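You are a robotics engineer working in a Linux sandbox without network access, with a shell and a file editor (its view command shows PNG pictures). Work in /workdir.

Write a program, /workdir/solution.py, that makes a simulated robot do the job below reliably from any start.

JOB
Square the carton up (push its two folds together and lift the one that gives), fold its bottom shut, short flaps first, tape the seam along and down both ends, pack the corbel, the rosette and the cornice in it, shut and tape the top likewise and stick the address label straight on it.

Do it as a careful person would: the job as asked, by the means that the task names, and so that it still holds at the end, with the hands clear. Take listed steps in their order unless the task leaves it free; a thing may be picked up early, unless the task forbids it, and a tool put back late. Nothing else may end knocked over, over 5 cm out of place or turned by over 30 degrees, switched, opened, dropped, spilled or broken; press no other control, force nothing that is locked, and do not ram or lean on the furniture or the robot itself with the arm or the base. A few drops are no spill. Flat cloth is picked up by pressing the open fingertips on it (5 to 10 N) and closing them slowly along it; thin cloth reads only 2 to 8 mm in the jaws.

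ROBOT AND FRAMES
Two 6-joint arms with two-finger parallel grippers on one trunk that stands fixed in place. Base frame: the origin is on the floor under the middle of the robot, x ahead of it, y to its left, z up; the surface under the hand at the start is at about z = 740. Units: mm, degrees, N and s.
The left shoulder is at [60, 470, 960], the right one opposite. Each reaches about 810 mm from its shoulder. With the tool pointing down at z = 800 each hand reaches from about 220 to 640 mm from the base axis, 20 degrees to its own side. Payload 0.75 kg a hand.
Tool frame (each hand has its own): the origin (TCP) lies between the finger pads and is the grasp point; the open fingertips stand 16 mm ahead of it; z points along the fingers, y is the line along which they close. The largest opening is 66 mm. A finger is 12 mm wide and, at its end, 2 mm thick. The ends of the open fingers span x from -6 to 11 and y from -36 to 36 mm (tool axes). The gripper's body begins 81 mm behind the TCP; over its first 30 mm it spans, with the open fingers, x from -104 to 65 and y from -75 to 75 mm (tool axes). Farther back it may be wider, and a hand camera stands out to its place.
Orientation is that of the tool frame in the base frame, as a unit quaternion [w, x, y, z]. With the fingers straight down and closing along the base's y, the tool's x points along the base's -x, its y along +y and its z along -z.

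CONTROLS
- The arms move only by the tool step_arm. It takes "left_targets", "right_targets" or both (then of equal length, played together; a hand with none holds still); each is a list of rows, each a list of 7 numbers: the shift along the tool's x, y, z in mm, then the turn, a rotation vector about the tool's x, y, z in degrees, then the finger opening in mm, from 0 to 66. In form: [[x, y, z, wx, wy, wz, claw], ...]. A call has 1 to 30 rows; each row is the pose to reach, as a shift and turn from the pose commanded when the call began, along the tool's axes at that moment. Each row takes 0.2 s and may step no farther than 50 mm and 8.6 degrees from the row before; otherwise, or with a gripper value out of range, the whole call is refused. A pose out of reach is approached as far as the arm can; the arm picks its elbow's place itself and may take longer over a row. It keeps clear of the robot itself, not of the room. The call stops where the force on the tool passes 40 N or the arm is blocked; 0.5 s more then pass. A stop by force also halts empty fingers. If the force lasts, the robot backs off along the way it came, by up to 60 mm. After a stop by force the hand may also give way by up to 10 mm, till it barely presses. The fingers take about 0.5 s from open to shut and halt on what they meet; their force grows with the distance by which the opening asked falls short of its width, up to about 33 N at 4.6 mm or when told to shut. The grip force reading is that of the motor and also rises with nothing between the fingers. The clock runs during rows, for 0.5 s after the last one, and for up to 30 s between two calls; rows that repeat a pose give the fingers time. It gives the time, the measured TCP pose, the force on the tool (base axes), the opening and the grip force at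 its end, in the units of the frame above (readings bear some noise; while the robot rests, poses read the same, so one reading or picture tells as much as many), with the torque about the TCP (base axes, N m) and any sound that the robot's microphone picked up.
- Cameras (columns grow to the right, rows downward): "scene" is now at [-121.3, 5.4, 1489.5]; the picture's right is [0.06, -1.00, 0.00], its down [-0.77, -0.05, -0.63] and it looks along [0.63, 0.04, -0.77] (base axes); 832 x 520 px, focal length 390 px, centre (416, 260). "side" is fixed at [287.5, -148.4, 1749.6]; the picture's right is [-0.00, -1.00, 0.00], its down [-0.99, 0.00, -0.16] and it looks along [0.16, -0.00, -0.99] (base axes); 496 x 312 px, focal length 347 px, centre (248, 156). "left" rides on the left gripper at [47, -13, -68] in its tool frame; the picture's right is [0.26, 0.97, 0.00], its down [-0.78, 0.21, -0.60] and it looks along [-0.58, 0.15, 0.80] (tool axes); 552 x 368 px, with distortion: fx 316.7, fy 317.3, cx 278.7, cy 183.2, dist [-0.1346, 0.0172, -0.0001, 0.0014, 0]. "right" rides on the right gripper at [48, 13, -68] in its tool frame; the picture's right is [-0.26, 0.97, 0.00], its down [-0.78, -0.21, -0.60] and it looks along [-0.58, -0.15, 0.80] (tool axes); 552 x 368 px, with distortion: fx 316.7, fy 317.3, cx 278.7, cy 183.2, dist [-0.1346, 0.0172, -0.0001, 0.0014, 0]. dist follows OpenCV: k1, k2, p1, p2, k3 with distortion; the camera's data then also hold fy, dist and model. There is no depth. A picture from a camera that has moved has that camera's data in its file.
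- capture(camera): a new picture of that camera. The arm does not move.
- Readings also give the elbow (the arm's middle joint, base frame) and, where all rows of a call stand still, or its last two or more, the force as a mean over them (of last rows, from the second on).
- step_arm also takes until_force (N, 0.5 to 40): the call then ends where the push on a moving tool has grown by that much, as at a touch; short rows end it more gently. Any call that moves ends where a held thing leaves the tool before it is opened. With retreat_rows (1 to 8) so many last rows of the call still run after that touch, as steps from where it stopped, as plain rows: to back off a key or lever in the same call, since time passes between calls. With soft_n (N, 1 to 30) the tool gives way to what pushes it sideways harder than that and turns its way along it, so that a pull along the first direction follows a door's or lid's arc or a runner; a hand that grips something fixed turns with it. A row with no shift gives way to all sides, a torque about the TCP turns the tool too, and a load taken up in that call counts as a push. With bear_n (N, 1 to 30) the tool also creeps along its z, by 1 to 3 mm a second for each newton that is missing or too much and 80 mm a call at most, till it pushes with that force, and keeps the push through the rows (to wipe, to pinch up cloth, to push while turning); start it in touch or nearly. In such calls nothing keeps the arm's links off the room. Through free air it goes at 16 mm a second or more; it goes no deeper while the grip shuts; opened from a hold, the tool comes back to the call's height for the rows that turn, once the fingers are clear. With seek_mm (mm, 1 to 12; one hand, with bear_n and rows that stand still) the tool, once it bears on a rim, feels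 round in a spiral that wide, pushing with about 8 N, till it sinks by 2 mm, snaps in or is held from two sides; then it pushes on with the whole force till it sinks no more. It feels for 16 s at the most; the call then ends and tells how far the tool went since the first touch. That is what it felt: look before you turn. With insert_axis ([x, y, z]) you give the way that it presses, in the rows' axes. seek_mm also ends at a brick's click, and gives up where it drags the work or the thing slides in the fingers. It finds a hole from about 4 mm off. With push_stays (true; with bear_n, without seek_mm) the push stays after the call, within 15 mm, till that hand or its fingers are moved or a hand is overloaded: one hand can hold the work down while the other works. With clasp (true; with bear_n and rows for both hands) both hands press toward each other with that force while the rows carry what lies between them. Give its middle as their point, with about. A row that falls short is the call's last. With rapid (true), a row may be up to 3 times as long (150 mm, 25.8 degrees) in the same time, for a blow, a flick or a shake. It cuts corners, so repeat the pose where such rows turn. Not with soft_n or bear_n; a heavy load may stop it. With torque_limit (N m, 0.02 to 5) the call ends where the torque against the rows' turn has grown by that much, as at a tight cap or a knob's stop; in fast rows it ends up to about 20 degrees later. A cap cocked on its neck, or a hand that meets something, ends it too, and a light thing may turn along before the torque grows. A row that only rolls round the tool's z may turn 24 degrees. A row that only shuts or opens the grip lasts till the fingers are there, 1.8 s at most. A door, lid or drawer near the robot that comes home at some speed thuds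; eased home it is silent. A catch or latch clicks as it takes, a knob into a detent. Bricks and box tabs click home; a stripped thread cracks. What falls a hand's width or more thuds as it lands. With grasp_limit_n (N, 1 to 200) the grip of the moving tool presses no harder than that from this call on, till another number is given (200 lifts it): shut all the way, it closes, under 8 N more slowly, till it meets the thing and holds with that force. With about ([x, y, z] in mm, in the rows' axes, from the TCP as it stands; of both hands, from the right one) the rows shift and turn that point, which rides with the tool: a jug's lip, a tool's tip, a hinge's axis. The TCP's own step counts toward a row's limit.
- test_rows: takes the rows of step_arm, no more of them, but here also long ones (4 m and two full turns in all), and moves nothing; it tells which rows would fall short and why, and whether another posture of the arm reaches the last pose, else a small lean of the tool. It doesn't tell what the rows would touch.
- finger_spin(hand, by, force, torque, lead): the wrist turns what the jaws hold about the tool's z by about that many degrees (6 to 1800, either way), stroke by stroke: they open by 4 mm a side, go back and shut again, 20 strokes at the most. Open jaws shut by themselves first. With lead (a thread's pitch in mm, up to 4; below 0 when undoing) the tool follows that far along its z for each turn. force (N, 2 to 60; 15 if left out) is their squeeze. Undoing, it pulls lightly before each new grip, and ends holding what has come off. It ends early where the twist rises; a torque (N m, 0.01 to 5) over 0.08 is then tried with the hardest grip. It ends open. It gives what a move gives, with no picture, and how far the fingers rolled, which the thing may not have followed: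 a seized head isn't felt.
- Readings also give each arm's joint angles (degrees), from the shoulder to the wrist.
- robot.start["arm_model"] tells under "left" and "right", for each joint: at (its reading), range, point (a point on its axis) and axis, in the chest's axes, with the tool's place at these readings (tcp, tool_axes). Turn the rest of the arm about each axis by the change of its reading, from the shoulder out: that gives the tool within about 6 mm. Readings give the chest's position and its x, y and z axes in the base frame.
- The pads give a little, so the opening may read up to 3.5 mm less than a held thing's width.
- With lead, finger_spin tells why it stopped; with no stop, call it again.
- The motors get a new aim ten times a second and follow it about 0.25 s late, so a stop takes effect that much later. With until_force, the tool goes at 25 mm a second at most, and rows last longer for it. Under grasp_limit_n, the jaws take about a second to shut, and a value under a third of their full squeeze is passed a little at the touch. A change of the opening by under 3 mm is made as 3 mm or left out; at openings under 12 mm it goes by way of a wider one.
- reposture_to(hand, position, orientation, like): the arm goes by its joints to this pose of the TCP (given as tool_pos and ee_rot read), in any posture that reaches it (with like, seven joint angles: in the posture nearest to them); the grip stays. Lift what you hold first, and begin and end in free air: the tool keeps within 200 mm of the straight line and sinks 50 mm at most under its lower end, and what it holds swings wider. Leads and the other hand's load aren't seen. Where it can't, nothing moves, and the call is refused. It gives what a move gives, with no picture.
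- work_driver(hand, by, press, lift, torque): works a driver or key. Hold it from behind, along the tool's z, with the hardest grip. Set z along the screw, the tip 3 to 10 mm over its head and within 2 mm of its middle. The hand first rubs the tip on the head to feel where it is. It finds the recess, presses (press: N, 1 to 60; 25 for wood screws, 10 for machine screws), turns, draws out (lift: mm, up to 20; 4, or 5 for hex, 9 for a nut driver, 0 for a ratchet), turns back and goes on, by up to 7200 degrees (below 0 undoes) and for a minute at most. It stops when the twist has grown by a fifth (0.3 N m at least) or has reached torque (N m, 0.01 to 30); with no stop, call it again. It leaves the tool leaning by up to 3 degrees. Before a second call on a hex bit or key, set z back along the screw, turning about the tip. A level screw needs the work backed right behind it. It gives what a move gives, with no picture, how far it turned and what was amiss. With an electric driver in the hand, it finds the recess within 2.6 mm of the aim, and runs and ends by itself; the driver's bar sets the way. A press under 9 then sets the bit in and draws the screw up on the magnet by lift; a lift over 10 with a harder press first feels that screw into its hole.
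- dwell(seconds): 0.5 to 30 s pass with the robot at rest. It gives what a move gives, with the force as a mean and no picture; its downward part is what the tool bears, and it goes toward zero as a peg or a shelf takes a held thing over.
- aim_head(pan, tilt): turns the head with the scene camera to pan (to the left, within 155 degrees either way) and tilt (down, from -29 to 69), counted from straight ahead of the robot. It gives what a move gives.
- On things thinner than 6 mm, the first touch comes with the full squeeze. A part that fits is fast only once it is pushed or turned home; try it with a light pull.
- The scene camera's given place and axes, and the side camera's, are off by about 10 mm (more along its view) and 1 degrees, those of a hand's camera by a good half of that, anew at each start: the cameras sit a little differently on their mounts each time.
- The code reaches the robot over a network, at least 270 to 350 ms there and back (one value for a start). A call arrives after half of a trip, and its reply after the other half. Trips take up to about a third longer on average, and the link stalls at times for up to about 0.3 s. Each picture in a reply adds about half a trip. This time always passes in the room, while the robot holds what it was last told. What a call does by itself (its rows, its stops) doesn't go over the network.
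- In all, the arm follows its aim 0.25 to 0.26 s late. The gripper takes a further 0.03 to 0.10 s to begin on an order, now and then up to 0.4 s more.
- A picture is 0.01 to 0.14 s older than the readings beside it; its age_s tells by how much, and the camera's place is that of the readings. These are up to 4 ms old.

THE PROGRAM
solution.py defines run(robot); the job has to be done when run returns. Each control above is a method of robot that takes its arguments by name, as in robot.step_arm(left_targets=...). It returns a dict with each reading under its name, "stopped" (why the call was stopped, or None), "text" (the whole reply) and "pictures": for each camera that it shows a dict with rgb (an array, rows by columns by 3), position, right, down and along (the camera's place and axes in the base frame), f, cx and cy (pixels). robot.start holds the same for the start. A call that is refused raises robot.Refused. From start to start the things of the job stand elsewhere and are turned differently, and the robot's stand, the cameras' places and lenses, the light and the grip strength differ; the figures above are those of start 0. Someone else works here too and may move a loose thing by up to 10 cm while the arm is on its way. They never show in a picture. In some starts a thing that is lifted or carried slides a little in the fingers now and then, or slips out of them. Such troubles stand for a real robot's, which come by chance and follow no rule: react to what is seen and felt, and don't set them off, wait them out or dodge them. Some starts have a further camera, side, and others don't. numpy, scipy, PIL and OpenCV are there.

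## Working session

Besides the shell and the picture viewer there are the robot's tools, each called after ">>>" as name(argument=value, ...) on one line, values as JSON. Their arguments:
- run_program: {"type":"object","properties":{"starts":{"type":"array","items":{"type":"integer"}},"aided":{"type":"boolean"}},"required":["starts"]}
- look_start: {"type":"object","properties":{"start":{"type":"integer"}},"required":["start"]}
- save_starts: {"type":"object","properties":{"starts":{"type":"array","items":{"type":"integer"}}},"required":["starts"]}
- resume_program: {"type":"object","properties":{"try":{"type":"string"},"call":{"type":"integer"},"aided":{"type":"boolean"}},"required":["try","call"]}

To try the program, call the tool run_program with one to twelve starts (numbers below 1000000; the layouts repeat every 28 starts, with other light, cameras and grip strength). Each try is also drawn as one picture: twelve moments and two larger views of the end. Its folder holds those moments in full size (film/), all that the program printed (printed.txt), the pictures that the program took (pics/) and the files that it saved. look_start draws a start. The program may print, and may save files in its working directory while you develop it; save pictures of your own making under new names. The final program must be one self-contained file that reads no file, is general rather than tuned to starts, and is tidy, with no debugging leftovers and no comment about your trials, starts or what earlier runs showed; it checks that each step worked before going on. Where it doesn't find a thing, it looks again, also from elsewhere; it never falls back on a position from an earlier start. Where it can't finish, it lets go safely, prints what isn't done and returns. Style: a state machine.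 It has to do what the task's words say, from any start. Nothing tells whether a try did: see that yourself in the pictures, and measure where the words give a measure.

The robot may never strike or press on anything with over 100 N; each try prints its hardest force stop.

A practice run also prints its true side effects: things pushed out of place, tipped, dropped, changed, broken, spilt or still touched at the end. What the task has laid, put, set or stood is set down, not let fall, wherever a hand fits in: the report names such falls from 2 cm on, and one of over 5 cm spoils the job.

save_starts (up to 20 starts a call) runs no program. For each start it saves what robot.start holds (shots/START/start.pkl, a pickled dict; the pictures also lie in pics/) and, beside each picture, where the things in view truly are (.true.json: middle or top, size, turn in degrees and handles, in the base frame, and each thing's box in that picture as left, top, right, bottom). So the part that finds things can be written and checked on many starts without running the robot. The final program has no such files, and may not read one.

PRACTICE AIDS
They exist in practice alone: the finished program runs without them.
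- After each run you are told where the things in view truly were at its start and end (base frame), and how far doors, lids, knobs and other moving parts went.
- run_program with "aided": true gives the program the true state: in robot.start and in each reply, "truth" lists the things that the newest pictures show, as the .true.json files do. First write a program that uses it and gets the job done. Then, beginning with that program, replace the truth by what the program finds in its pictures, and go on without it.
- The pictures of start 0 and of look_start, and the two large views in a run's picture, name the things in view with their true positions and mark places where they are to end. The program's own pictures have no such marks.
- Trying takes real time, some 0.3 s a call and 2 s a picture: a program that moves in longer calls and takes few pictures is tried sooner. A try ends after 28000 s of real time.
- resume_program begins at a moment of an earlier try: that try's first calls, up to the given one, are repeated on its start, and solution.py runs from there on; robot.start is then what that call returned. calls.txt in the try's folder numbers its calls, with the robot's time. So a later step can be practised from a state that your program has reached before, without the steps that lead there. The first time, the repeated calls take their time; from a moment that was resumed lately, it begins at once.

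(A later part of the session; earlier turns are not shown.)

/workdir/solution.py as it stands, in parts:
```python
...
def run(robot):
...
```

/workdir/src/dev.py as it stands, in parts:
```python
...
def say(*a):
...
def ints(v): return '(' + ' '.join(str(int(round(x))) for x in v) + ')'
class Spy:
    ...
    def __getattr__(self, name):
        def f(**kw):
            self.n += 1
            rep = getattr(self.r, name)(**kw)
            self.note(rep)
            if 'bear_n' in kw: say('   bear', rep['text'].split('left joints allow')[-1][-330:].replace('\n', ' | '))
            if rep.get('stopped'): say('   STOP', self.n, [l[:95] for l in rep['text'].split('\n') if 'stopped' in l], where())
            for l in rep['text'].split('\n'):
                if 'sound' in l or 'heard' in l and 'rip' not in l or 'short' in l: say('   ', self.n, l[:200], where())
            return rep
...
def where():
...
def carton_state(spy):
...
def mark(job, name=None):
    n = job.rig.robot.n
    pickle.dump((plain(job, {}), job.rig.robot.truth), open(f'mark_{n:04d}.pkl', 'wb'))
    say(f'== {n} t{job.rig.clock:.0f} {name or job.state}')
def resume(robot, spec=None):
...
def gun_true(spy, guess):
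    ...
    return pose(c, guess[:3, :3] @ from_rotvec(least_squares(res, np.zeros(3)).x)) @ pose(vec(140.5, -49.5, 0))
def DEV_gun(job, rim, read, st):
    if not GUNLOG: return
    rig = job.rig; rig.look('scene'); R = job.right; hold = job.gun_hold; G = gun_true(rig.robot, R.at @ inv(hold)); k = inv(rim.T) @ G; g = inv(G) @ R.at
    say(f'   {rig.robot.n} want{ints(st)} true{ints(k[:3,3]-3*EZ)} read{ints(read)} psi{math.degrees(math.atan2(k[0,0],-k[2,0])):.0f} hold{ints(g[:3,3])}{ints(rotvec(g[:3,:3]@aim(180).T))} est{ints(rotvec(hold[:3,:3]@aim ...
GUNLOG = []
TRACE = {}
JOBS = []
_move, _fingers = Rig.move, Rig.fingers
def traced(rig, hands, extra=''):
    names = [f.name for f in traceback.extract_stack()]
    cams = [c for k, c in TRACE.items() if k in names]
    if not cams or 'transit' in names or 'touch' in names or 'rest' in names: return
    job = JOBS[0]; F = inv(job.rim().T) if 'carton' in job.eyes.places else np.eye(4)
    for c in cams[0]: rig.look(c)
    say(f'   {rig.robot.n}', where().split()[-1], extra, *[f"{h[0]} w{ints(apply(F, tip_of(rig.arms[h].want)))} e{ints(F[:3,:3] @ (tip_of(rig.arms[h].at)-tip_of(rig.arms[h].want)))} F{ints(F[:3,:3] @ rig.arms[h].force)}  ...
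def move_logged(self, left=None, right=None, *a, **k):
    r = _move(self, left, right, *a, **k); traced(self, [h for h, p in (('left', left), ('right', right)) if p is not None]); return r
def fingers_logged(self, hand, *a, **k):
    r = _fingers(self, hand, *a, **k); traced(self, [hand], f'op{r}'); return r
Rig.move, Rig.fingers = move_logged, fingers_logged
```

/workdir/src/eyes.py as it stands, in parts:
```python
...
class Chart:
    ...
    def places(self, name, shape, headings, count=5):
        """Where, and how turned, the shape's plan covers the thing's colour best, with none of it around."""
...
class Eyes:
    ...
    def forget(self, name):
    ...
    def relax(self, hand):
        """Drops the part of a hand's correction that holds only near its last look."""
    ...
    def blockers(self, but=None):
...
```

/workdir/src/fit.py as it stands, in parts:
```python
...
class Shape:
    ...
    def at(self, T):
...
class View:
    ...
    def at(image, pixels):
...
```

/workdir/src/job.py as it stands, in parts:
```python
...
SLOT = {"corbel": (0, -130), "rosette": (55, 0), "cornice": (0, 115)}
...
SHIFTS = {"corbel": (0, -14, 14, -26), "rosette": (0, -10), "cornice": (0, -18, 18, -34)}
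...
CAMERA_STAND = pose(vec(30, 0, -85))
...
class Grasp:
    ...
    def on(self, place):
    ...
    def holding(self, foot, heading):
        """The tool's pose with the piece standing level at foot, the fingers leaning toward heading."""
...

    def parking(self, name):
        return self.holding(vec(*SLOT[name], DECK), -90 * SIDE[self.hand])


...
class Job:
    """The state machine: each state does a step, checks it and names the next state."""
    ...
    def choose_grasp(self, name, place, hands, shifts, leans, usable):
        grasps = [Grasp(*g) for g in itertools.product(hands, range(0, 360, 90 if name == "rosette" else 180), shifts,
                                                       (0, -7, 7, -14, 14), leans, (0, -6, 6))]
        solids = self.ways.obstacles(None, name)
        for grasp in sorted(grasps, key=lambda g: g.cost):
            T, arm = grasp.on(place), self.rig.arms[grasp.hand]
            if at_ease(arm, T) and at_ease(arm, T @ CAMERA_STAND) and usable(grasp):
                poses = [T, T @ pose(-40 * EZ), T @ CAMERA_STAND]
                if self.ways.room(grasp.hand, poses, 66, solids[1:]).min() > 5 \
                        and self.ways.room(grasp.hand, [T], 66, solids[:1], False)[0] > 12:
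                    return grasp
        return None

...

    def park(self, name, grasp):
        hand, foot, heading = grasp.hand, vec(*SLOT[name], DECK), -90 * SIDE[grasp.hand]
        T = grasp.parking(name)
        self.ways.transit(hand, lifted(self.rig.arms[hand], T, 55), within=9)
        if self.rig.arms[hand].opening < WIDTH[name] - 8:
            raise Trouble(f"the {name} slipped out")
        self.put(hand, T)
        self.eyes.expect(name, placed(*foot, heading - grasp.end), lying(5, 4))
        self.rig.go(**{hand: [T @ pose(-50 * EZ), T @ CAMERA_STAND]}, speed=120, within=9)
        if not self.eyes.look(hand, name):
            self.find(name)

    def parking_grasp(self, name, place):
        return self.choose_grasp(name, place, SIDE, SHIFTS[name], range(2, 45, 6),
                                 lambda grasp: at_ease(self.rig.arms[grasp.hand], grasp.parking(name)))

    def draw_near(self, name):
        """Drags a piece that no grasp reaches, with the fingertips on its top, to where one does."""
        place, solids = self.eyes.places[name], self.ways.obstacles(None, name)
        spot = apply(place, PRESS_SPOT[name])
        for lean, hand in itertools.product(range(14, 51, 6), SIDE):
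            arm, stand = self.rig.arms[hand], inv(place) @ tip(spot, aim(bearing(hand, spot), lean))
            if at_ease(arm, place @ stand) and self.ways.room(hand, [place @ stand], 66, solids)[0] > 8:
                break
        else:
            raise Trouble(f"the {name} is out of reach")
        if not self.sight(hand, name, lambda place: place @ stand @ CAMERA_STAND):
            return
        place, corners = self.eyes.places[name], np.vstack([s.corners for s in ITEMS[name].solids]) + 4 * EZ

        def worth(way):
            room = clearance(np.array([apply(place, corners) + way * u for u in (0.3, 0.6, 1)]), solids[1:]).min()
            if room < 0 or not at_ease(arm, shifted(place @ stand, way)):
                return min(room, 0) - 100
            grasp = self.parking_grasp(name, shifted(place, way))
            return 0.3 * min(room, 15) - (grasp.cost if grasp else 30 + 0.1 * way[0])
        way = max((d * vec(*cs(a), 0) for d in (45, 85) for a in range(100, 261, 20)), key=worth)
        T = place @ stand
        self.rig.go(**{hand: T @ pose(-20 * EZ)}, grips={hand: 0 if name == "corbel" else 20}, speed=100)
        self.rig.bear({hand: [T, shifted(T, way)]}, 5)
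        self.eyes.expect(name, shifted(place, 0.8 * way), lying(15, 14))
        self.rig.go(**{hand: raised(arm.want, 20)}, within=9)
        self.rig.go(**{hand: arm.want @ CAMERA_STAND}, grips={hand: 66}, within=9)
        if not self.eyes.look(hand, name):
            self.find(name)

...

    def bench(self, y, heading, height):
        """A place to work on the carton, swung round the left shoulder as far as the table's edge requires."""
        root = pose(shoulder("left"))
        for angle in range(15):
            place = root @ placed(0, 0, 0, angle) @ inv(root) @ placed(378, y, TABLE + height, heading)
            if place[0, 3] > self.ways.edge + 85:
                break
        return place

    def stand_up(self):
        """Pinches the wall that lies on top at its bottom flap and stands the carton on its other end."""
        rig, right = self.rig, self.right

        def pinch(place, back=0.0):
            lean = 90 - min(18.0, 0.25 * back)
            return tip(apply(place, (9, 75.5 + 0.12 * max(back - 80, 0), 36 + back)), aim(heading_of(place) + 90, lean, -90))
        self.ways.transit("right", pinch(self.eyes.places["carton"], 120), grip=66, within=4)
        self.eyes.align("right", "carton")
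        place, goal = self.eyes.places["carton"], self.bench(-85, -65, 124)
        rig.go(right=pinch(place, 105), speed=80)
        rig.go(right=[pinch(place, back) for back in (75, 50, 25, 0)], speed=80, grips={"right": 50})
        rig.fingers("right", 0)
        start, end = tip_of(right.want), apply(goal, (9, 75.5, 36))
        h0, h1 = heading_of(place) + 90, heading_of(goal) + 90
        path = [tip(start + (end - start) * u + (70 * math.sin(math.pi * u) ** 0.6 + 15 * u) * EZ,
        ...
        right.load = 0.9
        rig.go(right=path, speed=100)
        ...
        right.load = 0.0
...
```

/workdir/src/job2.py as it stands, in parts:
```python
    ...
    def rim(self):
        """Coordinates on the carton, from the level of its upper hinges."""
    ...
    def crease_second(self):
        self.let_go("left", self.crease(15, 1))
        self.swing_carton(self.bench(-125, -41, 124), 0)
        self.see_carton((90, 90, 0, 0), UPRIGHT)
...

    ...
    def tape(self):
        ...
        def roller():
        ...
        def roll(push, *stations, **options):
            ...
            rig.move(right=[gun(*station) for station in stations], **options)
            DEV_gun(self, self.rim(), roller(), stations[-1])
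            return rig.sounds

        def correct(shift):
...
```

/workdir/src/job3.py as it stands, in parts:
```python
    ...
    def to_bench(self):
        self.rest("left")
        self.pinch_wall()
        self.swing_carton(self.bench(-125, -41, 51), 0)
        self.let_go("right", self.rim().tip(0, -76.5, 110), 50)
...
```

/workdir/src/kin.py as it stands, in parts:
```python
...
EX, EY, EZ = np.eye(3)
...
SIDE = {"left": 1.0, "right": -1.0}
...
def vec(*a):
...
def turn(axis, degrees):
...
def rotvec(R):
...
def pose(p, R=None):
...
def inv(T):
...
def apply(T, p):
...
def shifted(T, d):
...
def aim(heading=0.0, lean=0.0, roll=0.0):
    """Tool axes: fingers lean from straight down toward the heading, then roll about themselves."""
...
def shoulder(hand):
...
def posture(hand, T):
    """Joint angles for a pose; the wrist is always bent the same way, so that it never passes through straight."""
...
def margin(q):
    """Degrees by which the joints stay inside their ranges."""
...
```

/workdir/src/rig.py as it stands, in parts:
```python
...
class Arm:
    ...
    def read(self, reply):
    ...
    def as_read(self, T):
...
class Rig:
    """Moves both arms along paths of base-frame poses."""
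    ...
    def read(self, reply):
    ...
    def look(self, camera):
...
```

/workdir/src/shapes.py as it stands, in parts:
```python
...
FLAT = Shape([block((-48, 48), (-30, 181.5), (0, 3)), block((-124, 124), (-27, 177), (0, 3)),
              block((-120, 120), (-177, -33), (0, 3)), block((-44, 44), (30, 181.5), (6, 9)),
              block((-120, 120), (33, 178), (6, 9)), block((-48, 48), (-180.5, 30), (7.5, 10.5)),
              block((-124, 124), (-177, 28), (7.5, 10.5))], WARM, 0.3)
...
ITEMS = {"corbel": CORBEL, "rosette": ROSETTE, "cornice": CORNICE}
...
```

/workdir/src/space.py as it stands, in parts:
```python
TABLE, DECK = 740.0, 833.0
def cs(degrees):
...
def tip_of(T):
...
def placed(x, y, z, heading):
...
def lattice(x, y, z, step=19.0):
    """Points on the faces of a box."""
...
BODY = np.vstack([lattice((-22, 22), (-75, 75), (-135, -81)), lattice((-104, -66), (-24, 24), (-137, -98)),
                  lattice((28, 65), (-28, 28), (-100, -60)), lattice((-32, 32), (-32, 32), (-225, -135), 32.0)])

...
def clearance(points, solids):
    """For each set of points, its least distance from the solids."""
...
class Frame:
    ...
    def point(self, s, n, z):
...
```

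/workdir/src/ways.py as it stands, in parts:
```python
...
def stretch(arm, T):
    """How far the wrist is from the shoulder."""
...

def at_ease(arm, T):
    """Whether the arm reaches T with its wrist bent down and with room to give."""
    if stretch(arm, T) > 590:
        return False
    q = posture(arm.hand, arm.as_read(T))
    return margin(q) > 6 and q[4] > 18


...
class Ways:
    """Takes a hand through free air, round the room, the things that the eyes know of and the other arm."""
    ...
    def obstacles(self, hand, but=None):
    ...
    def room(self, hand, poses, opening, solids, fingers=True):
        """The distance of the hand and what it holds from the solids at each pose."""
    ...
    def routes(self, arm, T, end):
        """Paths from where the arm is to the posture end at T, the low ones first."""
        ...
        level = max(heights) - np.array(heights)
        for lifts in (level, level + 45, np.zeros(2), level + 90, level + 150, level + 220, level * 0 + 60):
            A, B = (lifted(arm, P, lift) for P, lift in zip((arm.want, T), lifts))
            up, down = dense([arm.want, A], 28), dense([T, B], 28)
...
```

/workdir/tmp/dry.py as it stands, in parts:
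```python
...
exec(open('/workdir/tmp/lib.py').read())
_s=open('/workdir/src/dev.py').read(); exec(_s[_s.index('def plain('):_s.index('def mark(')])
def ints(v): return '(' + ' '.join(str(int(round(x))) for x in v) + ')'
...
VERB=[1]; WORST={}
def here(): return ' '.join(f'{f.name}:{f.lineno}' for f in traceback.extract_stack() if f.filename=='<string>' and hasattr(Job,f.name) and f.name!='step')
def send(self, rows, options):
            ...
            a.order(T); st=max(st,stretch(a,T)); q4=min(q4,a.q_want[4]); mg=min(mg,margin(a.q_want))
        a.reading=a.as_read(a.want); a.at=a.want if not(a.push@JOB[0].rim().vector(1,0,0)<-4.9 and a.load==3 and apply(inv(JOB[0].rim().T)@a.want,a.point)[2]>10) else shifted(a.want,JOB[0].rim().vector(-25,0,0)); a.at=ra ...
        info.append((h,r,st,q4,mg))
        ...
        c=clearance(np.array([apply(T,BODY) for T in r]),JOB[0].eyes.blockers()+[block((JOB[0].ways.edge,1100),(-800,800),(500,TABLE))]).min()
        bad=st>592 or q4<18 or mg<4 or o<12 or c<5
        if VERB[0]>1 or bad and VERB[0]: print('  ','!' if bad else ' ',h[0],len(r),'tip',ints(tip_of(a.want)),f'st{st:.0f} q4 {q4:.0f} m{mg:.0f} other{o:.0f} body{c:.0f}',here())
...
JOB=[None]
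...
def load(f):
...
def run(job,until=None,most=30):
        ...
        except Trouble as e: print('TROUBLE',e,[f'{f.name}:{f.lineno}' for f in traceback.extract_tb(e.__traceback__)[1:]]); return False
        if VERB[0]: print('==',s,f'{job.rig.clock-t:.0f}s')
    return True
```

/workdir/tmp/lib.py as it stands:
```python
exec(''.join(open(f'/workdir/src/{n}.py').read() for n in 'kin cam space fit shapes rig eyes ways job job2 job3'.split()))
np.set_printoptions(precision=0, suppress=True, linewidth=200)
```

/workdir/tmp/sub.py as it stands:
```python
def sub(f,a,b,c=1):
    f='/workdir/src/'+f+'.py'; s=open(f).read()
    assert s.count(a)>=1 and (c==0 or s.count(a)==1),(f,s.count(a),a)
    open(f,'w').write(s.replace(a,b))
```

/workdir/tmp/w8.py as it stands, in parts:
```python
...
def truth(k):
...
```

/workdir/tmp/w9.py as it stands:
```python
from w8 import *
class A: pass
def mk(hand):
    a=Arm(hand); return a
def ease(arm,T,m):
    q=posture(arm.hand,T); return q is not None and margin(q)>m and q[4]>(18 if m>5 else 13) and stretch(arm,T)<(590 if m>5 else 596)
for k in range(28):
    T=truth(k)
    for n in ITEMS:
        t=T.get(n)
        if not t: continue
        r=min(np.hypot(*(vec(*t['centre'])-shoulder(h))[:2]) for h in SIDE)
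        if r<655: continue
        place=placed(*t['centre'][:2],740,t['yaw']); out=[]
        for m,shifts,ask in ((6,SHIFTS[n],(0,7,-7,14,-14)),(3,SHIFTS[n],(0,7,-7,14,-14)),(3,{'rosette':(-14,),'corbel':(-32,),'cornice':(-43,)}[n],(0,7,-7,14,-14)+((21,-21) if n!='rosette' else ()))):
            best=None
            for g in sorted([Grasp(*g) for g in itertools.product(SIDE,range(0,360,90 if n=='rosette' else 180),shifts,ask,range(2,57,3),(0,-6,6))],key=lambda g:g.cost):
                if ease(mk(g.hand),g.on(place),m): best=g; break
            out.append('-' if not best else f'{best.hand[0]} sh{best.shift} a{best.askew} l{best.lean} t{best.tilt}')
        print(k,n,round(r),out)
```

View /workdir/tmp/m1.png

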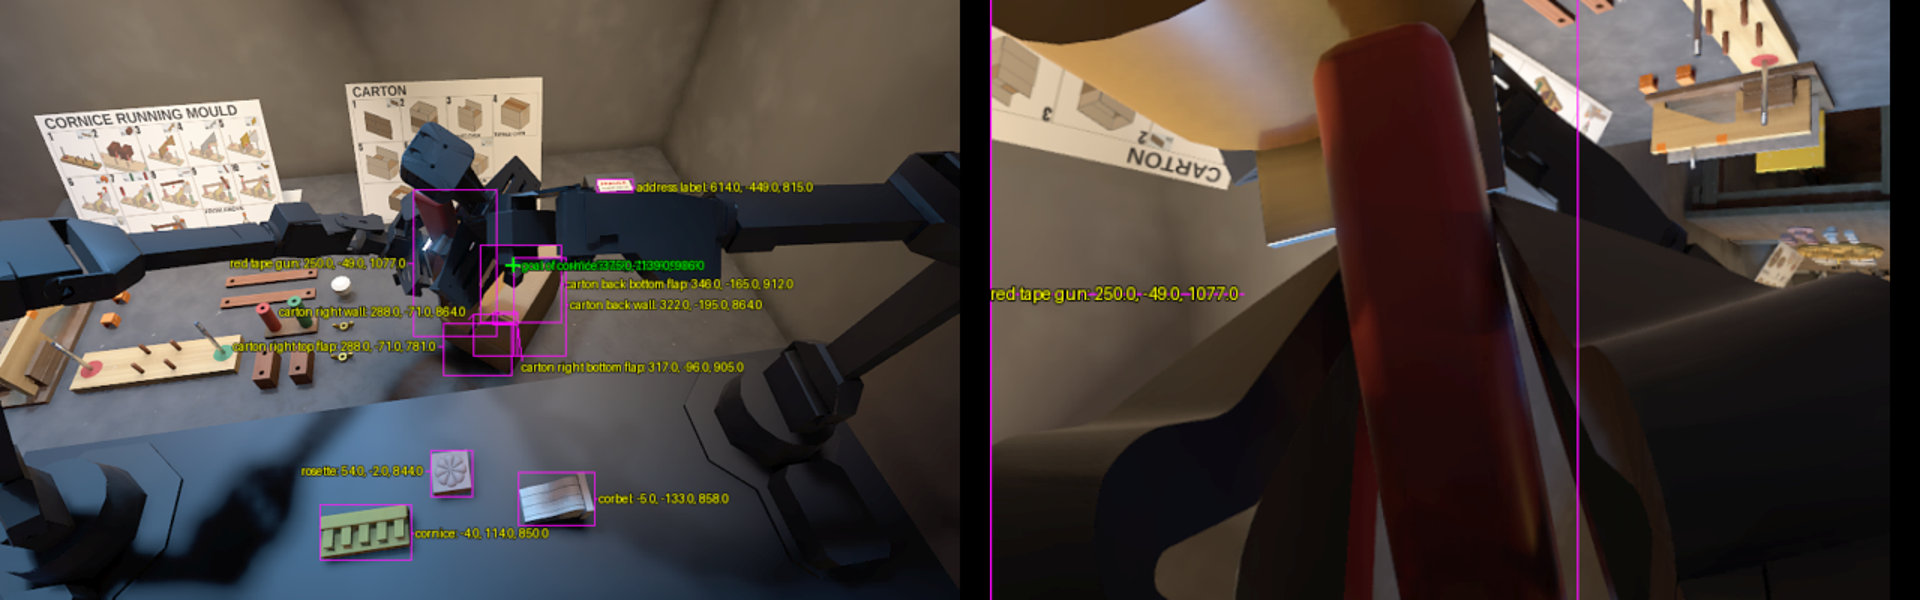

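```bash
cd /workdir; python3 - <<'E'
exec(open('tmp/sub.py').read())
s=open('src/dev.py').read()
a=s.index('def DEV_gun'); 
s=s[:a]+'''TRACE = {}
JOBS = []
_TR = open('trace.txt', 'w')
_move, _fingers, _settle = Rig.move, Rig.fingers, Rig.settle
def traced(rig, hands, extra=''):
    names = [f.name for f in traceback.extract_stack()]
    if not JOBS: return
    cams = [c for k, c in TRACE.items() if k in names and not {'transit', 'touch', 'rest', 'settle'} & set(names)]
    job = JOBS[0]; F = inv(job.rim().T) if 'carton' in job.eyes.places and job.state not in ('survey', 'clear_table', 'lay_out', 'square_up', 'wedge', 'take_label') else np.eye(4)
    sounds = ' '.join(l[6:].strip() for l in rig.reply.get('text', '').split('\\n') if l.startswith('heard:'))
    for c in cams[0] if cams else (): rig.look(c)
    out = []
    for h in hands:
        a = rig.arms[h]; p = a.point if a.point.any() else 16 * EZ
        out.append(f"{h[0]} w{ints(apply(F, apply(a.want, p)))} e{ints(F[:3,:3] @ (apply(a.at, p) - apply(a.want, p)))} P{ints(F[:3,:3] @ a.push)} F{ints(F[:3,:3] @ a.force)} o{a.opening:.0f}")
    state = carton_state(rig.robot) if cams and cams[0] else ''
    if state and job.right.point.any() and 'red tape gun' in rig.robot.truth:
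        R = job.right; G = gun_true(rig.robot, R.at @ inv(job.gun_hold)); k = F @ G; g = inv(G) @ R.at
        state = f"true{ints(k[:3,3])} psi{math.degrees(math.atan2(k[0,0],-k[2,0])):.0f} hold{ints(g[:3,3])}{ints(rotvec(g[:3,:3]@aim(180).T))} " + state[:22]
    print(rig.robot.n, ' '.join(where().split()[-2:]), extra, *out, sounds, state, file=_TR, flush=True)
def move_logged(self, left=None, right=None, *a, **k):
    r = _move(self, left, right, *a, **k); traced(self, [h for h, p in (('left', left), ('right', right)) if p is not None], 'STOP' if r else ''); return r
def fingers_logged(self, hand, *a, **k):
    r = _fingers(self, hand, *a, **k); traced(self, [hand], f'op{r}'); return r
def settle_logged(self, *hands, **k):
    n = self.robot.n; _settle(self, *hands, **k)
    if self.robot.n > n: traced(self, hands, 'settled')
Rig.move, Rig.fingers, Rig.settle = move_logged, fingers_logged, settle_logged
'''
s=s.replace("""            if 'bear_n' in kw: say('   bear', rep['text'].split('left joints allow')[-1][-330:].replace('\\n', ' | '))\n""","")
s=s.replace("""    say(f'== {n} t{job.rig.clock:.0f} {name or job.state}')""","""    say(f'== {n} t{job.rig.clock:.0f} {name or job.state}'); print('==', n, job.state, file=_TR, flush=True)""")
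open('src/dev.py','w').write(s)
sub('job2',"            DEV_gun(self, self.rim(), roller(), stations[-1])\n","")
# relaxed reach
sub('ways','''def at_ease(arm, T):
    """Whether the arm reaches T with its wrist bent down and with room to give."""
    if stretch(arm, T) > 590:
        return False
    q = posture(arm.hand, arm.as_read(T))
    return margin(q) > 6 and q[4] > 18
''','''def at_ease(arm, T, spare=6.0):
    """Whether the arm reaches T with its wrist bent down and with so many degrees to spare."""
    if stretch(arm, T) > 602 - 2 * spare:
        return False
    q = posture(arm.hand, arm.as_read(T))
    return margin(q) > spare and q[4] > 10 + 1.3 * spare
''')
sub('space','''lattice((28, 65), (-28, 28), (-100, -60)), lattice((-32, 32), (-32, 32), (-225, -135), 32.0)])''',
'''lattice((28, 65), (-28, 28), (-100, -81)), lattice((40, 54), (-21, 21), (-75, -61)),
                  lattice((-32, 32), (-32, 32), (-225, -135), 32.0)])''')
sub('job','''        for grasp in sorted(grasps, key=lambda g: g.cost):
            T, arm = grasp.on(place), self.rig.arms[grasp.hand]
            if at_ease(arm, T) and at_ease(arm, T @ CAMERA_STAND) and usable(grasp):
                poses = [T, T @ pose(-40 * EZ), T @ CAMERA_STAND]
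                if self.ways.room(grasp.hand, poses, 66, solids[1:]).min() > 5 \\
                        and self.ways.room(grasp.hand, [T], 66, solids[:1], False)[0] > 12:
                    return grasp
''','''        for spare, grasp in itertools.product((6, 3.5), sorted(grasps, key=lambda g: g.cost)):
            T, arm = grasp.on(place), self.rig.arms[grasp.hand]
            if at_ease(arm, T, spare) and at_ease(arm, T @ CAMERA_STAND, spare) and usable(grasp):
                poses = [T, T @ pose(-40 * EZ), T @ CAMERA_STAND]
                if self.ways.room(grasp.hand, poses, 66, solids[1:]).min() > 5 \\
                        and self.ways.room(grasp.hand, [T], 66, solids[:1], False)[0] > 12:
                    return grasp
''')
sub('job',"SHIFTS[name], range(2, 45, 6),","SHIFTS[name], (2, 8, 14, 20, 26, 32, 38, 42, 46, 50),")
sub('job',"for lean, hand in itertools.product(range(14, 51, 6), SIDE):","for lean, hand in itertools.product(range(14, 51, 3), SIDE):")
sub('job',"if at_ease(arm, place @ stand) and self.ways","if at_ease(arm, place @ stand, 3.5) and self.ways")
sub('job',"not at_ease(arm, shifted(place @ stand, way)):","not at_ease(arm, shifted(place @ stand, way), 3.5):")
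open('tmp/w10.py','w').write('''from w8 import *
import time
Rig.read=lambda *a:None
def synth(k, base='/workdir/runs/080_start0/mark_0013.pkl'):
    job=load(base); T=truth(k)
    for h in SIDE: job.eyes.errors[h]=np.zeros(6); job.rig.arms[h].correct(np.zeros(6))
    job.ways.edge={0:240,15:240,23:240,26:240,27:240,1:290,8:290,14:290,22:340}.get(k,190); job.ways.back=job.ways.edge+465
    for n in ITEMS:
        t=T.get(n)
        if t: job.eyes.places[n]=placed(*t['centre'][:2],740,t['yaw']); job.ways.back=max(job.ways.back,t['centre'][0]+70)
        else: job.eyes.places[n]=placed(*SLOT[n],DECK,90)
    t=T.get('carton')
    if t: job.eyes.places['carton']=placed(*(vec(*t['centre'][:2])+75*vec(*cs(t['yaw']))),740,t['yaw']+90)
    else: job.eyes.places['carton']=placed(job.ways.edge+200,-215,740,0)
    t=T['address label']; job.eyes.places['label']=placed(*t['centre'][:2],815,t['yaw'])
    t=T.get('red tape gun')
    job.eyes.places['gun']=job.gun_home=pose(vec(*t['centre'][:2],769),turn(EZ,t['yaw']))@pose(vec(140.5,-49.5,0)) if t else placed(job.ways.edge+348,-565,769,2)
    return job
def take(self,name,g):
    print('  take',name,g.hand,'sh',g.shift,'a',g.askew,'l',g.lean,'t',g.tilt,end=';') if self.state=='clear_table' and (g.cost>3) else 0; return _take(self,name,g)
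_take=Job.take; Job.take=take
_dn=Job.draw_near
def dn(self,name): print('  DRAG',name,end=';'); return _dn(self,name)
Job.draw_near=dn
if __name__=='__main__':
  for k in map(int,sys.argv[2:]) if len(sys.argv)>2 else range(28):
    t=time.time(); print('###',k,end=' '); job=synth(k); VERB[0]=int(os.environ.get('V',0)); run(job,sys.argv[1]); print(f'{time.time()-t:.0f}s')
''')
E
cd tmp; python3 w10.py lay_out 1 2 5 6 8 9 11 12 14 15 17 18 20 23 24 25 26
```

```text
### 1   DRAG cornice;  take cornice right sh 0 a 0 l 38 t 0;5s
### 2   DRAG cornice;  take cornice left sh -18 a 0 l 46 t 0;12s
### 5   take corbel right sh -14 a 0 l 46 t 0;1s
### 6   take cornice left sh -34 a -7 l 46 t 0;2s
### 8   DRAG rosette;4s
### 9   take cornice left sh -34 a 0 l 46 t 0;1s
### 11   take cornice right sh -34 a 0 l 32 t 0;1s
### 12   take rosette left sh -10 a 0 l 26 t -6;2s
### 14   DRAG rosette;  take rosette left sh -10 a -7 l 26 t 0;4s
### 15   take corbel right sh -14 a -14 l 46 t -6;2s
### 17   take corbel right sh -26 a 0 l 50 t -6;2s
### 18   DRAG cornice;  take cornice left sh 0 a 0 l 14 t 6;3s
### 20   take cornice right sh 0 a -14 l 38 t 0;2s
### 23   take cornice left sh 0 a 0 l 46 t 0;1s
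### 24   take cornice right sh -34 a 7 l 32 t 0;1s
### 25   DRAG rosette;4s
### 26   DRAG rosette;4s
```

```bash
cd /workdir/tmp; cat > w11.py <<'E'
from w10 import *
for k,n in ((1,'cornice'),(2,'cornice'),(8,'rosette'),(14,'rosette'),(18,'cornice'),(25,'rosette'),(26,'rosette')):
    job=synth(k)
    for o in ITEMS:
        if o!=n: job.eyes.forget(o)
    place=job.eyes.places[n]; out=[]
    f=lambda g: '-' if not g else f'{g.hand[0]} sh{g.shift} a{g.askew} l{g.lean} t{g.tilt}'
    L=(2, 8, 14, 20, 26, 32, 38, 42, 46, 50)
    out.append(f(job.parking_grasp(n,place)))
    out.append(f(job.choose_grasp(n,place,SIDE,SHIFTS[n],L,lambda g:True)))
    c=job.eyes.places.pop('carton'); out.append(f(job.parking_grasp(n,place)))
    out.append(f(job.choose_grasp(n,place,SIDE,SHIFTS[n],L,lambda g:True)))
    d=clearance(apply(place,lattice((-1,1),(-1,1),(5,6))*1+np.vstack([s.corners for s in ITEMS[n].solids])[:,None]).reshape(1,-1,3)*(1,1,0)+(0,0,742),FLAT.at(c))
    print(k,n,out,'gap to carton',d)
E
python3 w11.py
```

```text
1 cornice ['-', 'r sh-34 a0 l50 t-6', '-', 'r sh-34 a0 l50 t-6'] gap to carton [19.]
2 cornice ['-', '-', 'r sh-34 a-14 l32 t-6', 'r sh-34 a-14 l38 t-6'] gap to carton [15.]
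8 rosette ['-', 'l sh-10 a14 l42 t0', '-', 'l sh-10 a14 l42 t0'] gap to carton [18.]
14 rosette ['-', '-', '-', '-'] gap to carton [25.]
18 cornice ['-', 'r sh-34 a7 l46 t0', '-', 'r sh-34 a7 l46 t0'] gap to carton [69.]
25 rosette ['-', 'r sh-10 a-7 l42 t0', '-', 'r sh-10 a-7 l42 t0'] gap to carton [67.]
26 rosette ['-', 'r sh-10 a-7 l38 t0', '-', 'r sh-10 a-7 l38 t0'] gap to carton [63.]
```

```bash
cd /workdir; python3 - <<'E'
exec(open('tmp/sub.py').read())
sub('job','''    def parking(self, name):
        return self.holding(vec(*SLOT[name], DECK), -90 * SIDE[self.hand])
''','''    def parking(self, name, arm):
        """The heading at which the arm can stand the piece in its slot on the deck; None if there is none."""
        headings = [askew - 90 * SIDE[self.hand] for askew in (0, 18, -18, 34, -34)]
        return next((h for h in headings if at_ease(arm, self.holding(vec(*SLOT[name], DECK), h))), None)
''')
sub('job','''        hand, foot, heading = grasp.hand, vec(*SLOT[name], DECK), -90 * SIDE[grasp.hand]
        T = grasp.parking(name)
''','''        hand, foot = grasp.hand, vec(*SLOT[name], DECK)
        self.eyes.relax(hand)
        heading = grasp.parking(name, self.rig.arms[hand]) or -60 * SIDE[hand]
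        T = grasp.holding(foot, heading)
''')
sub('job',"lambda grasp: at_ease(self.rig.arms[grasp.hand], grasp.parking(name)))","lambda grasp: grasp.parking(name, self.rig.arms[grasp.hand]))")
E
cd tmp; V=1 python3 w10.py lay_out 1 2 8 14 17 18 25 26 2>&1 | grep -v "^==" | cut -c1-170
```

```text
### 1 == clear_table 22s
  take cornice right sh -34 a 0 l 50 t -6;== clear_table 31s
2s
### 2 == clear_table 21s
  DRAG cornice;== clear_table 22s
  take cornice left sh -18 a 0 l 38 t 0;   ! l 14 tip (-6 132 896) st412 q4 14 m37 other319 body69 clear_table:1387 park:1331
17s
### 8 == clear_table 21s
  take rosette left sh -10 a 14 l 42 t 0;   ! l 25 tip (52 10 896) st574 q4 14 m14 other305 body50 clear_table:1387 park:1331
   ! l 3 tip (52 10 841) st331 q4 18 m53 other327 body-5 clear_table:1387 park:1334 put:1322
2s
### 14 == clear_table 22s
  DRAG rosette;   ! r 28 tip (560 -58 801) st545 q4 10 m25 other296 body69 clear_table:1383 draw_near:1354 sight:1288
   ! r 4 tip (611 -16 775) st565 q4 13 m9 other280 body44 clear_table:1383 draw_near:1366
   ! r 4 tip (495 -4 821) st549 q4 14 m15 other236 body58 clear_table:1383 draw_near:1370
   ! r 15 tip (508 -202 1029) st539 q4 17 m32 other251 body104 clear_table:1385 rest:1222
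4s
### 17 == clear_table 20s
  take corbel right sh -26 a 0 l 50 t -6;   ! r 14 tip (539 -38 783) st529 q4 16 m22 other298 body38 clear_table:1386 take:1299 sight:1288
   ! r 3 tip (560 1 778) st530 q4 16 m15 other286 body35 clear_table:1386 take:1301
   ! r 2 tip (568 16 771) st546 q4 17 m11 other270 body27 clear_table:1386 take:1304
   ! r 4 tip (580 36 751) st570 q4 18 m4 other261 body11 clear_table:1386 take:1305
   ! r 19 tip (0 -156 899) st419 q4 18 m21 other219 body75 clear_table:1387 park:1331
2s
### 18 == clear_table 27s
  take cornice right sh -34 a 7 l 46 t 0;   ! r 14 tip (525 -31 785) st538 q4 17 m24 other287 body51 clear_table:1386 take:1299 sight:1288
   ! r 3 tip (547 7 778) st534 q4 18 m16 other275 body43 clear_table:1386 take:1301
   ! r 4 tip (566 40 748) st573 q4 22 m4 other255 body19 clear_table:1386 take:1305
2s
### 25 == clear_table 26s
  take rosette right sh -10 a -7 l 42 t 0;   ! r 26 tip (52 -10 896) st575 q4 13 m14 other231 body41 clear_table:1387 park:1331
   ! r 3 tip (52 -10 841) st331 q4 18 m53 other326 body7 clear_table:1387 park:1334 put:1322
1s
### 26 == clear_table 20s
  take rosette right sh -10 a -7 l 38 t 0;== clear_table 28s
1s
```

```bash
cd /workdir; python3 - <<'E'
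exec(open('tmp/sub.py').read())
sub('job','''
    def parking(self, name, arm):
        """The heading at which the arm can stand the piece in its slot on the deck; None if there is none."""
        headings = [askew - 90 * SIDE[self.hand] for askew in (0, 18, -18, 34, -34)]
        return next((h for h in headings if at_ease(arm, self.holding(vec(*SLOT[name], DECK), h))), None)
''','')
sub('job','''    def park(self, name, grasp):
''','''    def parking(self, name, grasp):
        """The heading at which a hand can stand a piece in its slot on the deck; None if there is none."""
        hand, solids = grasp.hand, self.eyes.blockers(name)[1:]
        for askew in (0, 18, -18, 34, -34, 50, -50):
            T = grasp.holding(vec(*SLOT[name], DECK), askew - 90 * SIDE[hand])
            if at_ease(self.rig.arms[hand], T) and self.ways.room(hand, [T, T @ CAMERA_STAND], 66, solids).min() > 10:
                return askew - 90 * SIDE[hand]
        return None

    def park(self, name, grasp):
''')
sub('job',"heading = grasp.parking(name, self.rig.arms[hand]) or -60 * SIDE[hand]","heading = self.parking(name, grasp) or -120 * SIDE[hand]")
sub('job',"lambda grasp: grasp.parking(name, self.rig.arms[grasp.hand]))","lambda grasp: self.parking(name, grasp))")
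E
cd tmp; cat > w12.py <<'E'
exec(open('/workdir/tmp/dry.py').read())
job=load("/workdir/runs/080_start0/mark_0255.pkl"); VERB[0]=1
_tr=Ways.transit
def tr(self,hand,T,**k):
    if 'put_gun_back' in here():
        arm=self.rig.arms[hand]; self.eyes.relax(hand); solids=self.obstacles(hand); end=posture(hand,arm.as_read(T))
        print('q',arm.q_want,end,stretch(arm,arm.want),tip_of(arm.want),tip_of(T))
        for path in self.routes(arm,T,end):
            path=[arm.want]+path; room=self.room(hand,path,24,solids); i=room.argmin()
            print(len(path),room[0].round(),room.min().round(),i,tip_of(path[i]),np.argmin([self.room(hand,[path[i]],24,[s])[0] for s in solids]),len(solids))
    return _tr(self,hand,T,**k)
Ways.transit=tr
run(job,'turn_over')
E
python3 w12.py;  V=1 python3 w10.py lay_out 8 25 2>&1 | grep -v "^==" | cut -c1-170
```

```text
q [ 64.  -4.  79. -10.  62.  19.] [-13.  33.  59.  -6. 115. 165.] 503.4788897065392 [ 298.  -64. 1187.] [ 458. -590.  973.]
43 77.0 -1.0 17 [ 455. -259. 1101.] 17 41
34 77.0 -1.0 15 [ 480. -277. 1067.] 14 41
TROUBLE there is no free way for the right hand ['tape_bottom:1795', 'tape:1777', 'put_gun_back:1783', 'tr:11', 'transit:1152']
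### 8 == clear_table 21s
  take rosette left sh -10 a 14 l 42 t 0;== clear_table 25s
1s
### 25 == clear_table 26s
  take rosette right sh -10 a -7 l 42 t 0;== clear_table 28s
2s
```

```bash
cd /workdir; python3 - <<'E'
exec(open('tmp/sub.py').read())
sub('ways','''        for lifts in (level, level + 45, np.zeros(2), level + 90, level + 150, level + 220, level * 0 + 60):
''','''        uneven = sorted(itertools.product((0, 60, 130), repeat=2), key=sum)
        for lifts in [level, level + 45, uneven[0], level + 90, level + 150, level + 220] + uneven[1:]:
''')
sub('job','''        place, goal = self.eyes.places["carton"], self.bench(-85, -65, 124)
''','''        place, goal = self.eyes.places["carton"], self.stand()
''')
sub('job','''    def bench(self, y, heading, height):
        """A place to work on the carton, swung round the left shoulder as far as the table's edge requires."""
        root = pose(shoulder("left"))
        for angle in range(15):
            place = root @ placed(0, 0, 0, angle) @ inv(root) @ placed(378, y, TABLE + height, heading)
''','''    def stand(self):
        """The place where the carton stands upside down to have its short flaps creased."""
        x = max(378, self.ways.edge + 62)
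        return placed(x, -85 - 1.8 * (x - 378), TABLE + 124, -65)

    def bench(self, height):
        """The place to shut and tape the carton, swung round the left shoulder as far as the table's edge requires."""
        root = pose(shoulder("left"))
        for angle in range(15):
            place = root @ placed(0, 0, 0, angle) @ inv(root) @ placed(378, -125, TABLE + height, -41)
''')
sub('job2',"self.bench(-85, -65, 124)","self.stand()")
sub('job2',"self.bench(-125, -41, 124)","self.bench(124)")
sub('job3',"self.bench(-125, -41, 51)","self.bench(51)")
E
cd tmp; python3 w12.py | tail -8; (V=1 python3 w10.py done 22 | grep -v "^==" | cut -c1-170 > o1 &  V=1 python3 w10.py done 1 | grep -v "^==" | cut -c1-170 > o2; wait); cat o1 o2
```

```text
q [ 64.  -4.  79. -10.  62.  19.] [-13.  33.  59.  -6. 115. 165.] 503.4788897000069 [ 298.  -64. 1187.] [ 458. -590.  973.]
43 77.0 -1.0 17 [ 455. -259. 1101.] 17 41
34 77.0 -1.0 15 [ 480. -277. 1067.] 14 41
45 77.0 19.0 21 [ 466. -287. 1124.] 14 41
36 77.0 13.0 18 [ 491. -291. 1089.] 14 41
47 77.0 29.0 39 [ 472. -512. 1025.] 19 41
38 77.0 20.0 31 [ 492. -504. 1016.] 19 41
== tape_bottom 131s
### 22 == clear_table 22s
  take cornice left sh 0 a 0 l 38 t 0;   ! l 16 tip (0 115 896) st436 q4 17 m40 other345 body69 clear_table:1392 park:1336
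TROUBLE the fold does not give ['square_up:1450']
2s
### 1 == clear_table 22s
  take cornice right sh -34 a 0 l 50 t -6;== clear_table 31s
TROUBLE the fold does not give ['square_up:1450']
4s
```

```bash
cd /workdir/tmp; python3 - <<'E'
s=open('dry.py').read()
s=s.replace("a.q=a.q_want.copy();","a.at=shifted(a.at,15*EY) if JOB[0].state=='square_up' and h=='right' and a.push[1]>6.5 else a.at; a.q=a.q_want.copy();")
s=s.replace("if VERB[0]: print('==',s,","if VERB[0]>1: print('==',s,")
s=s.replace("bad=st>592 or q4<18 or mg<4 or o<12 or c<5","bad=st>594 or q4<12 or mg<3 or o<12 or c<5")
open('dry.py','w').write(s)
E
(V=1 python3 w10.py done 22 0 | cut -c1-170 > o1 &  V=1 python3 w10.py done 1 7 | cut -c1-170 > o2; wait); cat o1 o2
```

```text
### 22   take cornice left sh 0 a 0 l 38 t 0;   ! l 15 tip (393 2 826) st450 q4 58 m13 other137 body3 wedge:1479
   ! r 8 tip (404 -67 892) st428 q4 71 m27 other289 body2 stand_up:1515
   ! r 19 tip (439 -86 973) st451 q4 43 m29 other291 body1 stand_up:1522
   ! l 8 tip (333 -40 934) st554 q4 65 m34 other11 body39 crease_first:1583 crease:1571
   ! r 8 tip (474 -104 903) st575 q4 87 m26 other11 body4 crease_first:1583 crease:1571
   ! l 6 tip (340 -54 902) st560 q4 68 m29 other10 body22 crease_first:1583 crease:1571
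   ! r 6 tip (474 -104 903) st575 q4 87 m26 other11 body4 crease_first:1583 crease:1571
   ! r 3 tip (474 -104 903) st575 q4 87 m26 other19 body4 crease_first:1583 crease:1573
   ! l 10 tip (303 24 982) st564 q4 63 m29 other10 body14 crease_first:1583 let_go:1580
   ! r 1 tip (330 -152 905) st447 q4 68 m54 other69 body4 crease_first:1584 swing_carton:1553
   ! l 6 tip (376 -38 902) st564 q4 69 m28 other15 body-0 crease_second:1589 crease:1571
   ! l 3 tip (375 -35 877) st560 q4 64 m28 other18 body1 crease_second:1589 crease:1573
   ! l 10 tip (340 41 982) st567 q4 64 m28 other18 body1 crease_second:1589 let_go:1580
   ! r 1 tip (377 -151 907) st478 q4 72 m49 other74 body0 crease_second:1590 swing_carton:1553
   ! l 4 tip (393 -42 917) st509 q4 36 m40 other21 body4 fold_bottom:1635 fold_far_flap:1608
   ! l 3 tip (393 -42 917) st505 q4 36 m40 other21 body4 fold_bottom:1635 fold_far_flap:1611
   ! r 3 tip (502 -147 975) st594 q4 91 m25 other35 body44 fold_bottom:1639 fold_near_flap:1632
TROUBLE the tape gun is out of reach ['tape_bottom:1801', 'tape:1746', 'take_gun:1665', '<genexpr>:1665', 'sight:1284', '<lambda>:1665', 'gun_arc:1660']
5s
### 0   take cornice left sh 0 a -7 l 14 t -6;  DRAG corbel;   ! l 15 tip (393 2 826) st450 q4 58 m13 other137 body3 wedge:1479
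   ! r 8 tip (404 -67 892) st428 q4 71 m27 other289 body2 stand_up:1515
   ! r 19 tip (427 -64 973) st463 q4 45 m29 other291 body3 stand_up:1522
   ! r 19 tip (450 -61 917) st597 q4 47 m21 other259 body102 stand_up:1522
   ! l 8 tip (309 3 934) st508 q4 60 m45 other11 body39 crease_first:1583 crease:1571
   ! r 8 tip (450 -61 903) st587 q4 91 m21 other11 body4 crease_first:1583 crease:1571
   ! l 6 tip (316 -11 902) st513 q4 59 m40 other10 body22 crease_first:1583 crease:1571
   ! r 6 tip (450 -61 903) st587 q4 91 m21 other11 body4 crease_first:1583 crease:1571
   ! r 3 tip (450 -61 903) st587 q4 91 m21 other19 body4 crease_first:1583 crease:1573
   ! l 10 tip (279 68 982) st517 q4 55 m39 other10 body14 crease_first:1583 let_go:1580
   ! r 1 tip (306 -109 905) st466 q4 70 m51 other69 body4 crease_first:1584 swing_carton:1553
   ! l 6 tip (352 6 902) st517 q4 60 m40 other15 body-0 crease_second:1589 crease:1571
   ! l 3 tip (351 8 877) st512 q4 56 m39 other18 body1 crease_second:1589 crease:1573
   ! l 10 tip (316 84 982) st521 q4 56 m39 other18 body1 crease_second:1589 let_go:1580
   ! l 4 tip (347 -69 917) st509 q4 36 m40 other21 body4 fold_bottom:1635 fold_far_flap:1608
   ! l 3 tip (347 -69 917) st505 q4 36 m40 other21 body4 fold_bottom:1635 fold_far_flap:1611
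   ! r 6 tip (318 -125 829) st461 q4 57 m32 other373 body4 to_bench:1863 pinch_wall:1858
   ! r 17 tip (328 -183 842) st442 q4 55 m32 other375 body4 to_bench:1864 swing_carton:1552
   ! r 2 tip (444 -122 789) st421 q4 22 m39 other349 body1 pack:1890
   ! r 1 tip (444 -122 783) st421 q4 21 m38 other351 body1 pack:1891
   ! r 10 tip (437 -115 959) st460 q4 23 m41 other337 body3 pack:1893 let_go:1580
   ! r 2 tip (406 -88 779) st421 q4 19 m39 other340 body4 pack:1890
   ! r 1 tip (406 -88 773) st421 q4 18 m38 other343 body1 pack:1891
   ! r 1 tip (406 -88 780) st421 q4 19 m39 other343 body5 pack:1891
   ! r 6 tip (328 -183 829) st426 q4 53 m51 other416 body4 fold_top:1916 pinch_wall:1858
   ! r 8 tip (328 -183 829) st402 q4 53 m51 other21 body4 fold_top:1917 crease:1571
   ! l 6 tip (308 -64 829) st544 q4 58 m25 other18 body-0 fold_top:1917 crease:1571
   ! r 6 tip (328 -183 829) st402 q4 53 m51 other10 body4 fold_top:1917 crease:1571
   ! l 3 tip (306 -62 804) st542 q4 55 m24 other19 body1 fold_top:1917 crease:1573
   ! r 3 tip (328 -183 829) st402 q4 53 m51 other10 body4 fold_top:1917 crease:1573
   ! l 6 tip (306 -62 804) st538 q4 55 m24 other122 body1 fold_top:1919 hold_far_end:1911
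   ! l 4 tip (306 -62 804) st538 q4 55 m24 other121 body1 fold_top:1919 hold_far_end:1911
   ! l 5 tip (306 -62 804) st538 q4 55 m24 other124 body1 fold_top:1919 hold_far_end:1911
   ! l 10 tip (242 -7 909) st545 q4 55 m24 other100 body1 fold_top:1919 hold_far_end:1912 let_go:1580
   ! l 4 tip (347 -69 844) st492 q4 26 m34 other88 body4 fold_top:1920 fold_far_flap:1608
   ! l 3 tip (347 -69 844) st491 q4 26 m34 other90 body4 fold_top:1920 fold_far_flap:1611
   ! r 2 tip (302 -101 849) st505 q4 95 m23 other258 body-0 stick_label:1982
   ! r 7 tip (279 -82 909) st522 q4 97 m22 other243 body4 stick_label:1982
153s
### 1   take cornice right sh -34 a 0 l 50 t -6;   ! l 15 tip (393 2 826) st450 q4 58 m13 other137 body3 wedge:1479
   ! r 8 tip (404 -67 892) st428 q4 71 m27 other289 body2 stand_up:1515
   ! r 19 tip (427 -64 973) st463 q4 45 m29 other291 body3 stand_up:1522
   ! r 19 tip (450 -61 917) st597 q4 47 m21 other259 body102 stand_up:1522
   ! l 8 tip (309 3 934) st508 q4 60 m45 other11 body39 crease_first:1583 crease:1571
   ! r 8 tip (450 -61 903) st587 q4 91 m21 other11 body4 crease_first:1583 crease:1571
   ! l 6 tip (316 -11 902) st513 q4 59 m40 other10 body22 crease_first:1583 crease:1571
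   ! r 6 tip (450 -61 903) st587 q4 91 m21 other11 body4 crease_first:1583 crease:1571
   ! r 3 tip (450 -61 903) st587 q4 91 m21 other19 body4 crease_first:1583 crease:1573
   ! l 10 tip (279 68 982) st517 q4 55 m39 other10 body14 crease_first:1583 let_go:1580
   ! r 1 tip (306 -109 905) st466 q4 70 m51 other69 body4 crease_first:1584 swing_carton:1553
   ! l 6 tip (352 6 902) st517 q4 60 m40 other15 body-0 crease_second:1589 crease:1571
   ! l 3 tip (351 8 877) st512 q4 56 m39 other18 body1 crease_second:1589 crease:1573
   ! l 10 tip (316 84 982) st521 q4 56 m39 other18 body1 crease_second:1589 let_go:1580
   ! l 4 tip (347 -69 917) st509 q4 36 m40 other21 body4 fold_bottom:1635 fold_far_flap:1608
   ! l 3 tip (347 -69 917) st505 q4 36 m40 other21 body4 fold_bottom:1635 fold_far_flap:1611
   ! r 11 tip (510 -537 973) st591 q4 75 m1 other244 body150 tape_bottom:1801 tape:1746 take_gun:1677
   ! r 24 tip (537 -465 1020) st591 q4 116 m1 other189 body201 tape_bottom:1801 tape:1747
   ! r 23 tip (510 -537 973) st591 q4 114 m1 other476 body187 tape_bottom:1801 tape:1783 put_gun_back:1789
   ! r 6 tip (318 -125 829) st461 q4 57 m32 other373 body4 to_bench:1863 pinch_wall:1858
   ! r 17 tip (328 -183 842) st442 q4 55 m32 other375 body4 to_bench:1864 swing_carton:1552
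   ! r 2 tip (444 -122 789) st421 q4 22 m39 other349 body1 pack:1890
   ! r 1 tip (444 -122 783) st421 q4 21 m38 other351 body1 pack:1891
   ! r 10 tip (437 -115 959) st460 q4 23 m41 other337 body3 pack:1893 let_go:1580
   ! r 2 tip (406 -88 779) st421 q4 19 m39 other340 body4 pack:1890
   ! r 1 tip (406 -88 773) st421 q4 18 m38 other343 body1 pack:1891
TROUBLE the cornice is out of reach ['pack:1878']
10s
### 7    ! l 2 tip (292 82 826) st313 q4 62 m12 other207 body-14 wedge:1477
   ! l 15 tip (344 2 826) st439 q4 61 m13 other137 body-14 wedge:1479
   ! l 11 tip (292 102 886) st427 q4 59 m16 other140 body-18 wedge:1480
   ! r 8 tip (355 -67 892) st416 q4 75 m28 other298 body-2 stand_up:1515
   ! r 19 tip (403 -64 973) st452 q4 47 m30 other297 body-1 stand_up:1522
   ! l 8 tip (309 3 934) st508 q4 60 m45 other11 body39 crease_first:1583 crease:1571
   ! r 8 tip (450 -61 903) st587 q4 91 m21 other11 body4 crease_first:1583 crease:1571
   ! l 6 tip (316 -11 902) st513 q4 59 m40 other10 body22 crease_first:1583 crease:1571
   ! r 6 tip (450 -61 903) st587 q4 91 m21 other11 body4 crease_first:1583 crease:1571
   ! r 3 tip (450 -61 903) st587 q4 91 m21 other19 body4 crease_first:1583 crease:1573
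   ! l 10 tip (279 68 982) st517 q4 55 m39 other10 body14 crease_first:1583 let_go:1580
   ! r 1 tip (306 -109 905) st466 q4 70 m51 other69 body4 crease_first:1584 swing_carton:1553
   ! l 6 tip (352 6 902) st517 q4 60 m40 other15 body-0 crease_second:1589 crease:1571
   ! l 3 tip (351 8 877) st512 q4 56 m39 other18 body1 crease_second:1589 crease:1573
   ! l 10 tip (316 84 982) st521 q4 56 m39 other18 body1 crease_second:1589 let_go:1580
   ! l 4 tip (347 -69 917) st509 q4 36 m40 other21 body4 fold_bottom:1635 fold_far_flap:1608
   ! l 3 tip (347 -69 917) st505 q4 36 m40 other21 body4 fold_bottom:1635 fold_far_flap:1611
   ! r 22 tip (410 -537 973) st562 q4 107 m3 other361 body157 tape_bottom:1801 tape:1783 put_gun_back:1789
   ! r 6 tip (318 -125 829) st461 q4 57 m32 other373 body4 to_bench:1863 pinch_wall:1858
   ! r 17 tip (328 -183 842) st442 q4 55 m32 other375 body4 to_bench:1864 swing_carton:1552
   ! r 2 tip (444 -122 789) st421 q4 22 m39 other349 body1 pack:1890
   ! r 1 tip (444 -122 783) st421 q4 21 m38 other351 body1 pack:1891
   ! r 10 tip (437 -115 959) st460 q4 23 m41 other337 body3 pack:1893 let_go:1580
   ! r 2 tip (406 -88 779) st421 q4 19 m39 other340 body4 pack:1890
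   ! r 1 tip (406 -88 773) st421 q4 18 m38 other343 body1 pack:1891
   ! r 1 tip (406 -88 780) st421 q4 19 m39 other343 body5 pack:1891
   ! r 6 tip (328 -183 829) st426 q4 53 m51 other416 body4 fold_top:1916 pinch_wall:1858
   ! r 8 tip (328 -183 829) st402 q4 53 m51 other21 body4 fold_top:1917 crease:1571
   ! l 6 tip (308 -64 829) st544 q4 58 m25 other18 body-0 fold_top:1917 crease:1571
   ! r 6 tip (328 -183 829) st402 q4 53 m51 other10 body4 fold_top:1917 crease:1571
   ! l 3 tip (306 -62 804) st542 q4 55 m24 other19 body1 fold_top:1917 crease:1573
   ! r 3 tip (328 -183 829) st402 q4 53 m51 other10 body4 fold_top:1917 crease:1573
   ! l 6 tip (306 -62 804) st538 q4 55 m24 other122 body1 fold_top:1919 hold_far_end:1911
   ! l 4 tip (306 -62 804) st538 q4 55 m24 other121 body1 fold_top:1919 hold_far_end:1911
   ! l 5 tip (306 -62 804) st538 q4 55 m24 other124 body1 fold_top:1919 hold_far_end:1911
   ! l 10 tip (242 -7 909) st545 q4 55 m24 other100 body1 fold_top:1919 hold_far_end:1912 let_go:1580
   ! l 4 tip (347 -69 844) st492 q4 26 m34 other88 body4 fold_top:1920 fold_far_flap:1608
   ! l 3 tip (347 -69 844) st491 q4 26 m34 other90 body4 fold_top:1920 fold_far_flap:1611
   ! r 2 tip (302 -101 849) st505 q4 95 m23 other258 body-0 stick_label:1982
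   ! r 7 tip (279 -82 909) st522 q4 97 m22 other243 body4 stick_label:1982
11s
```

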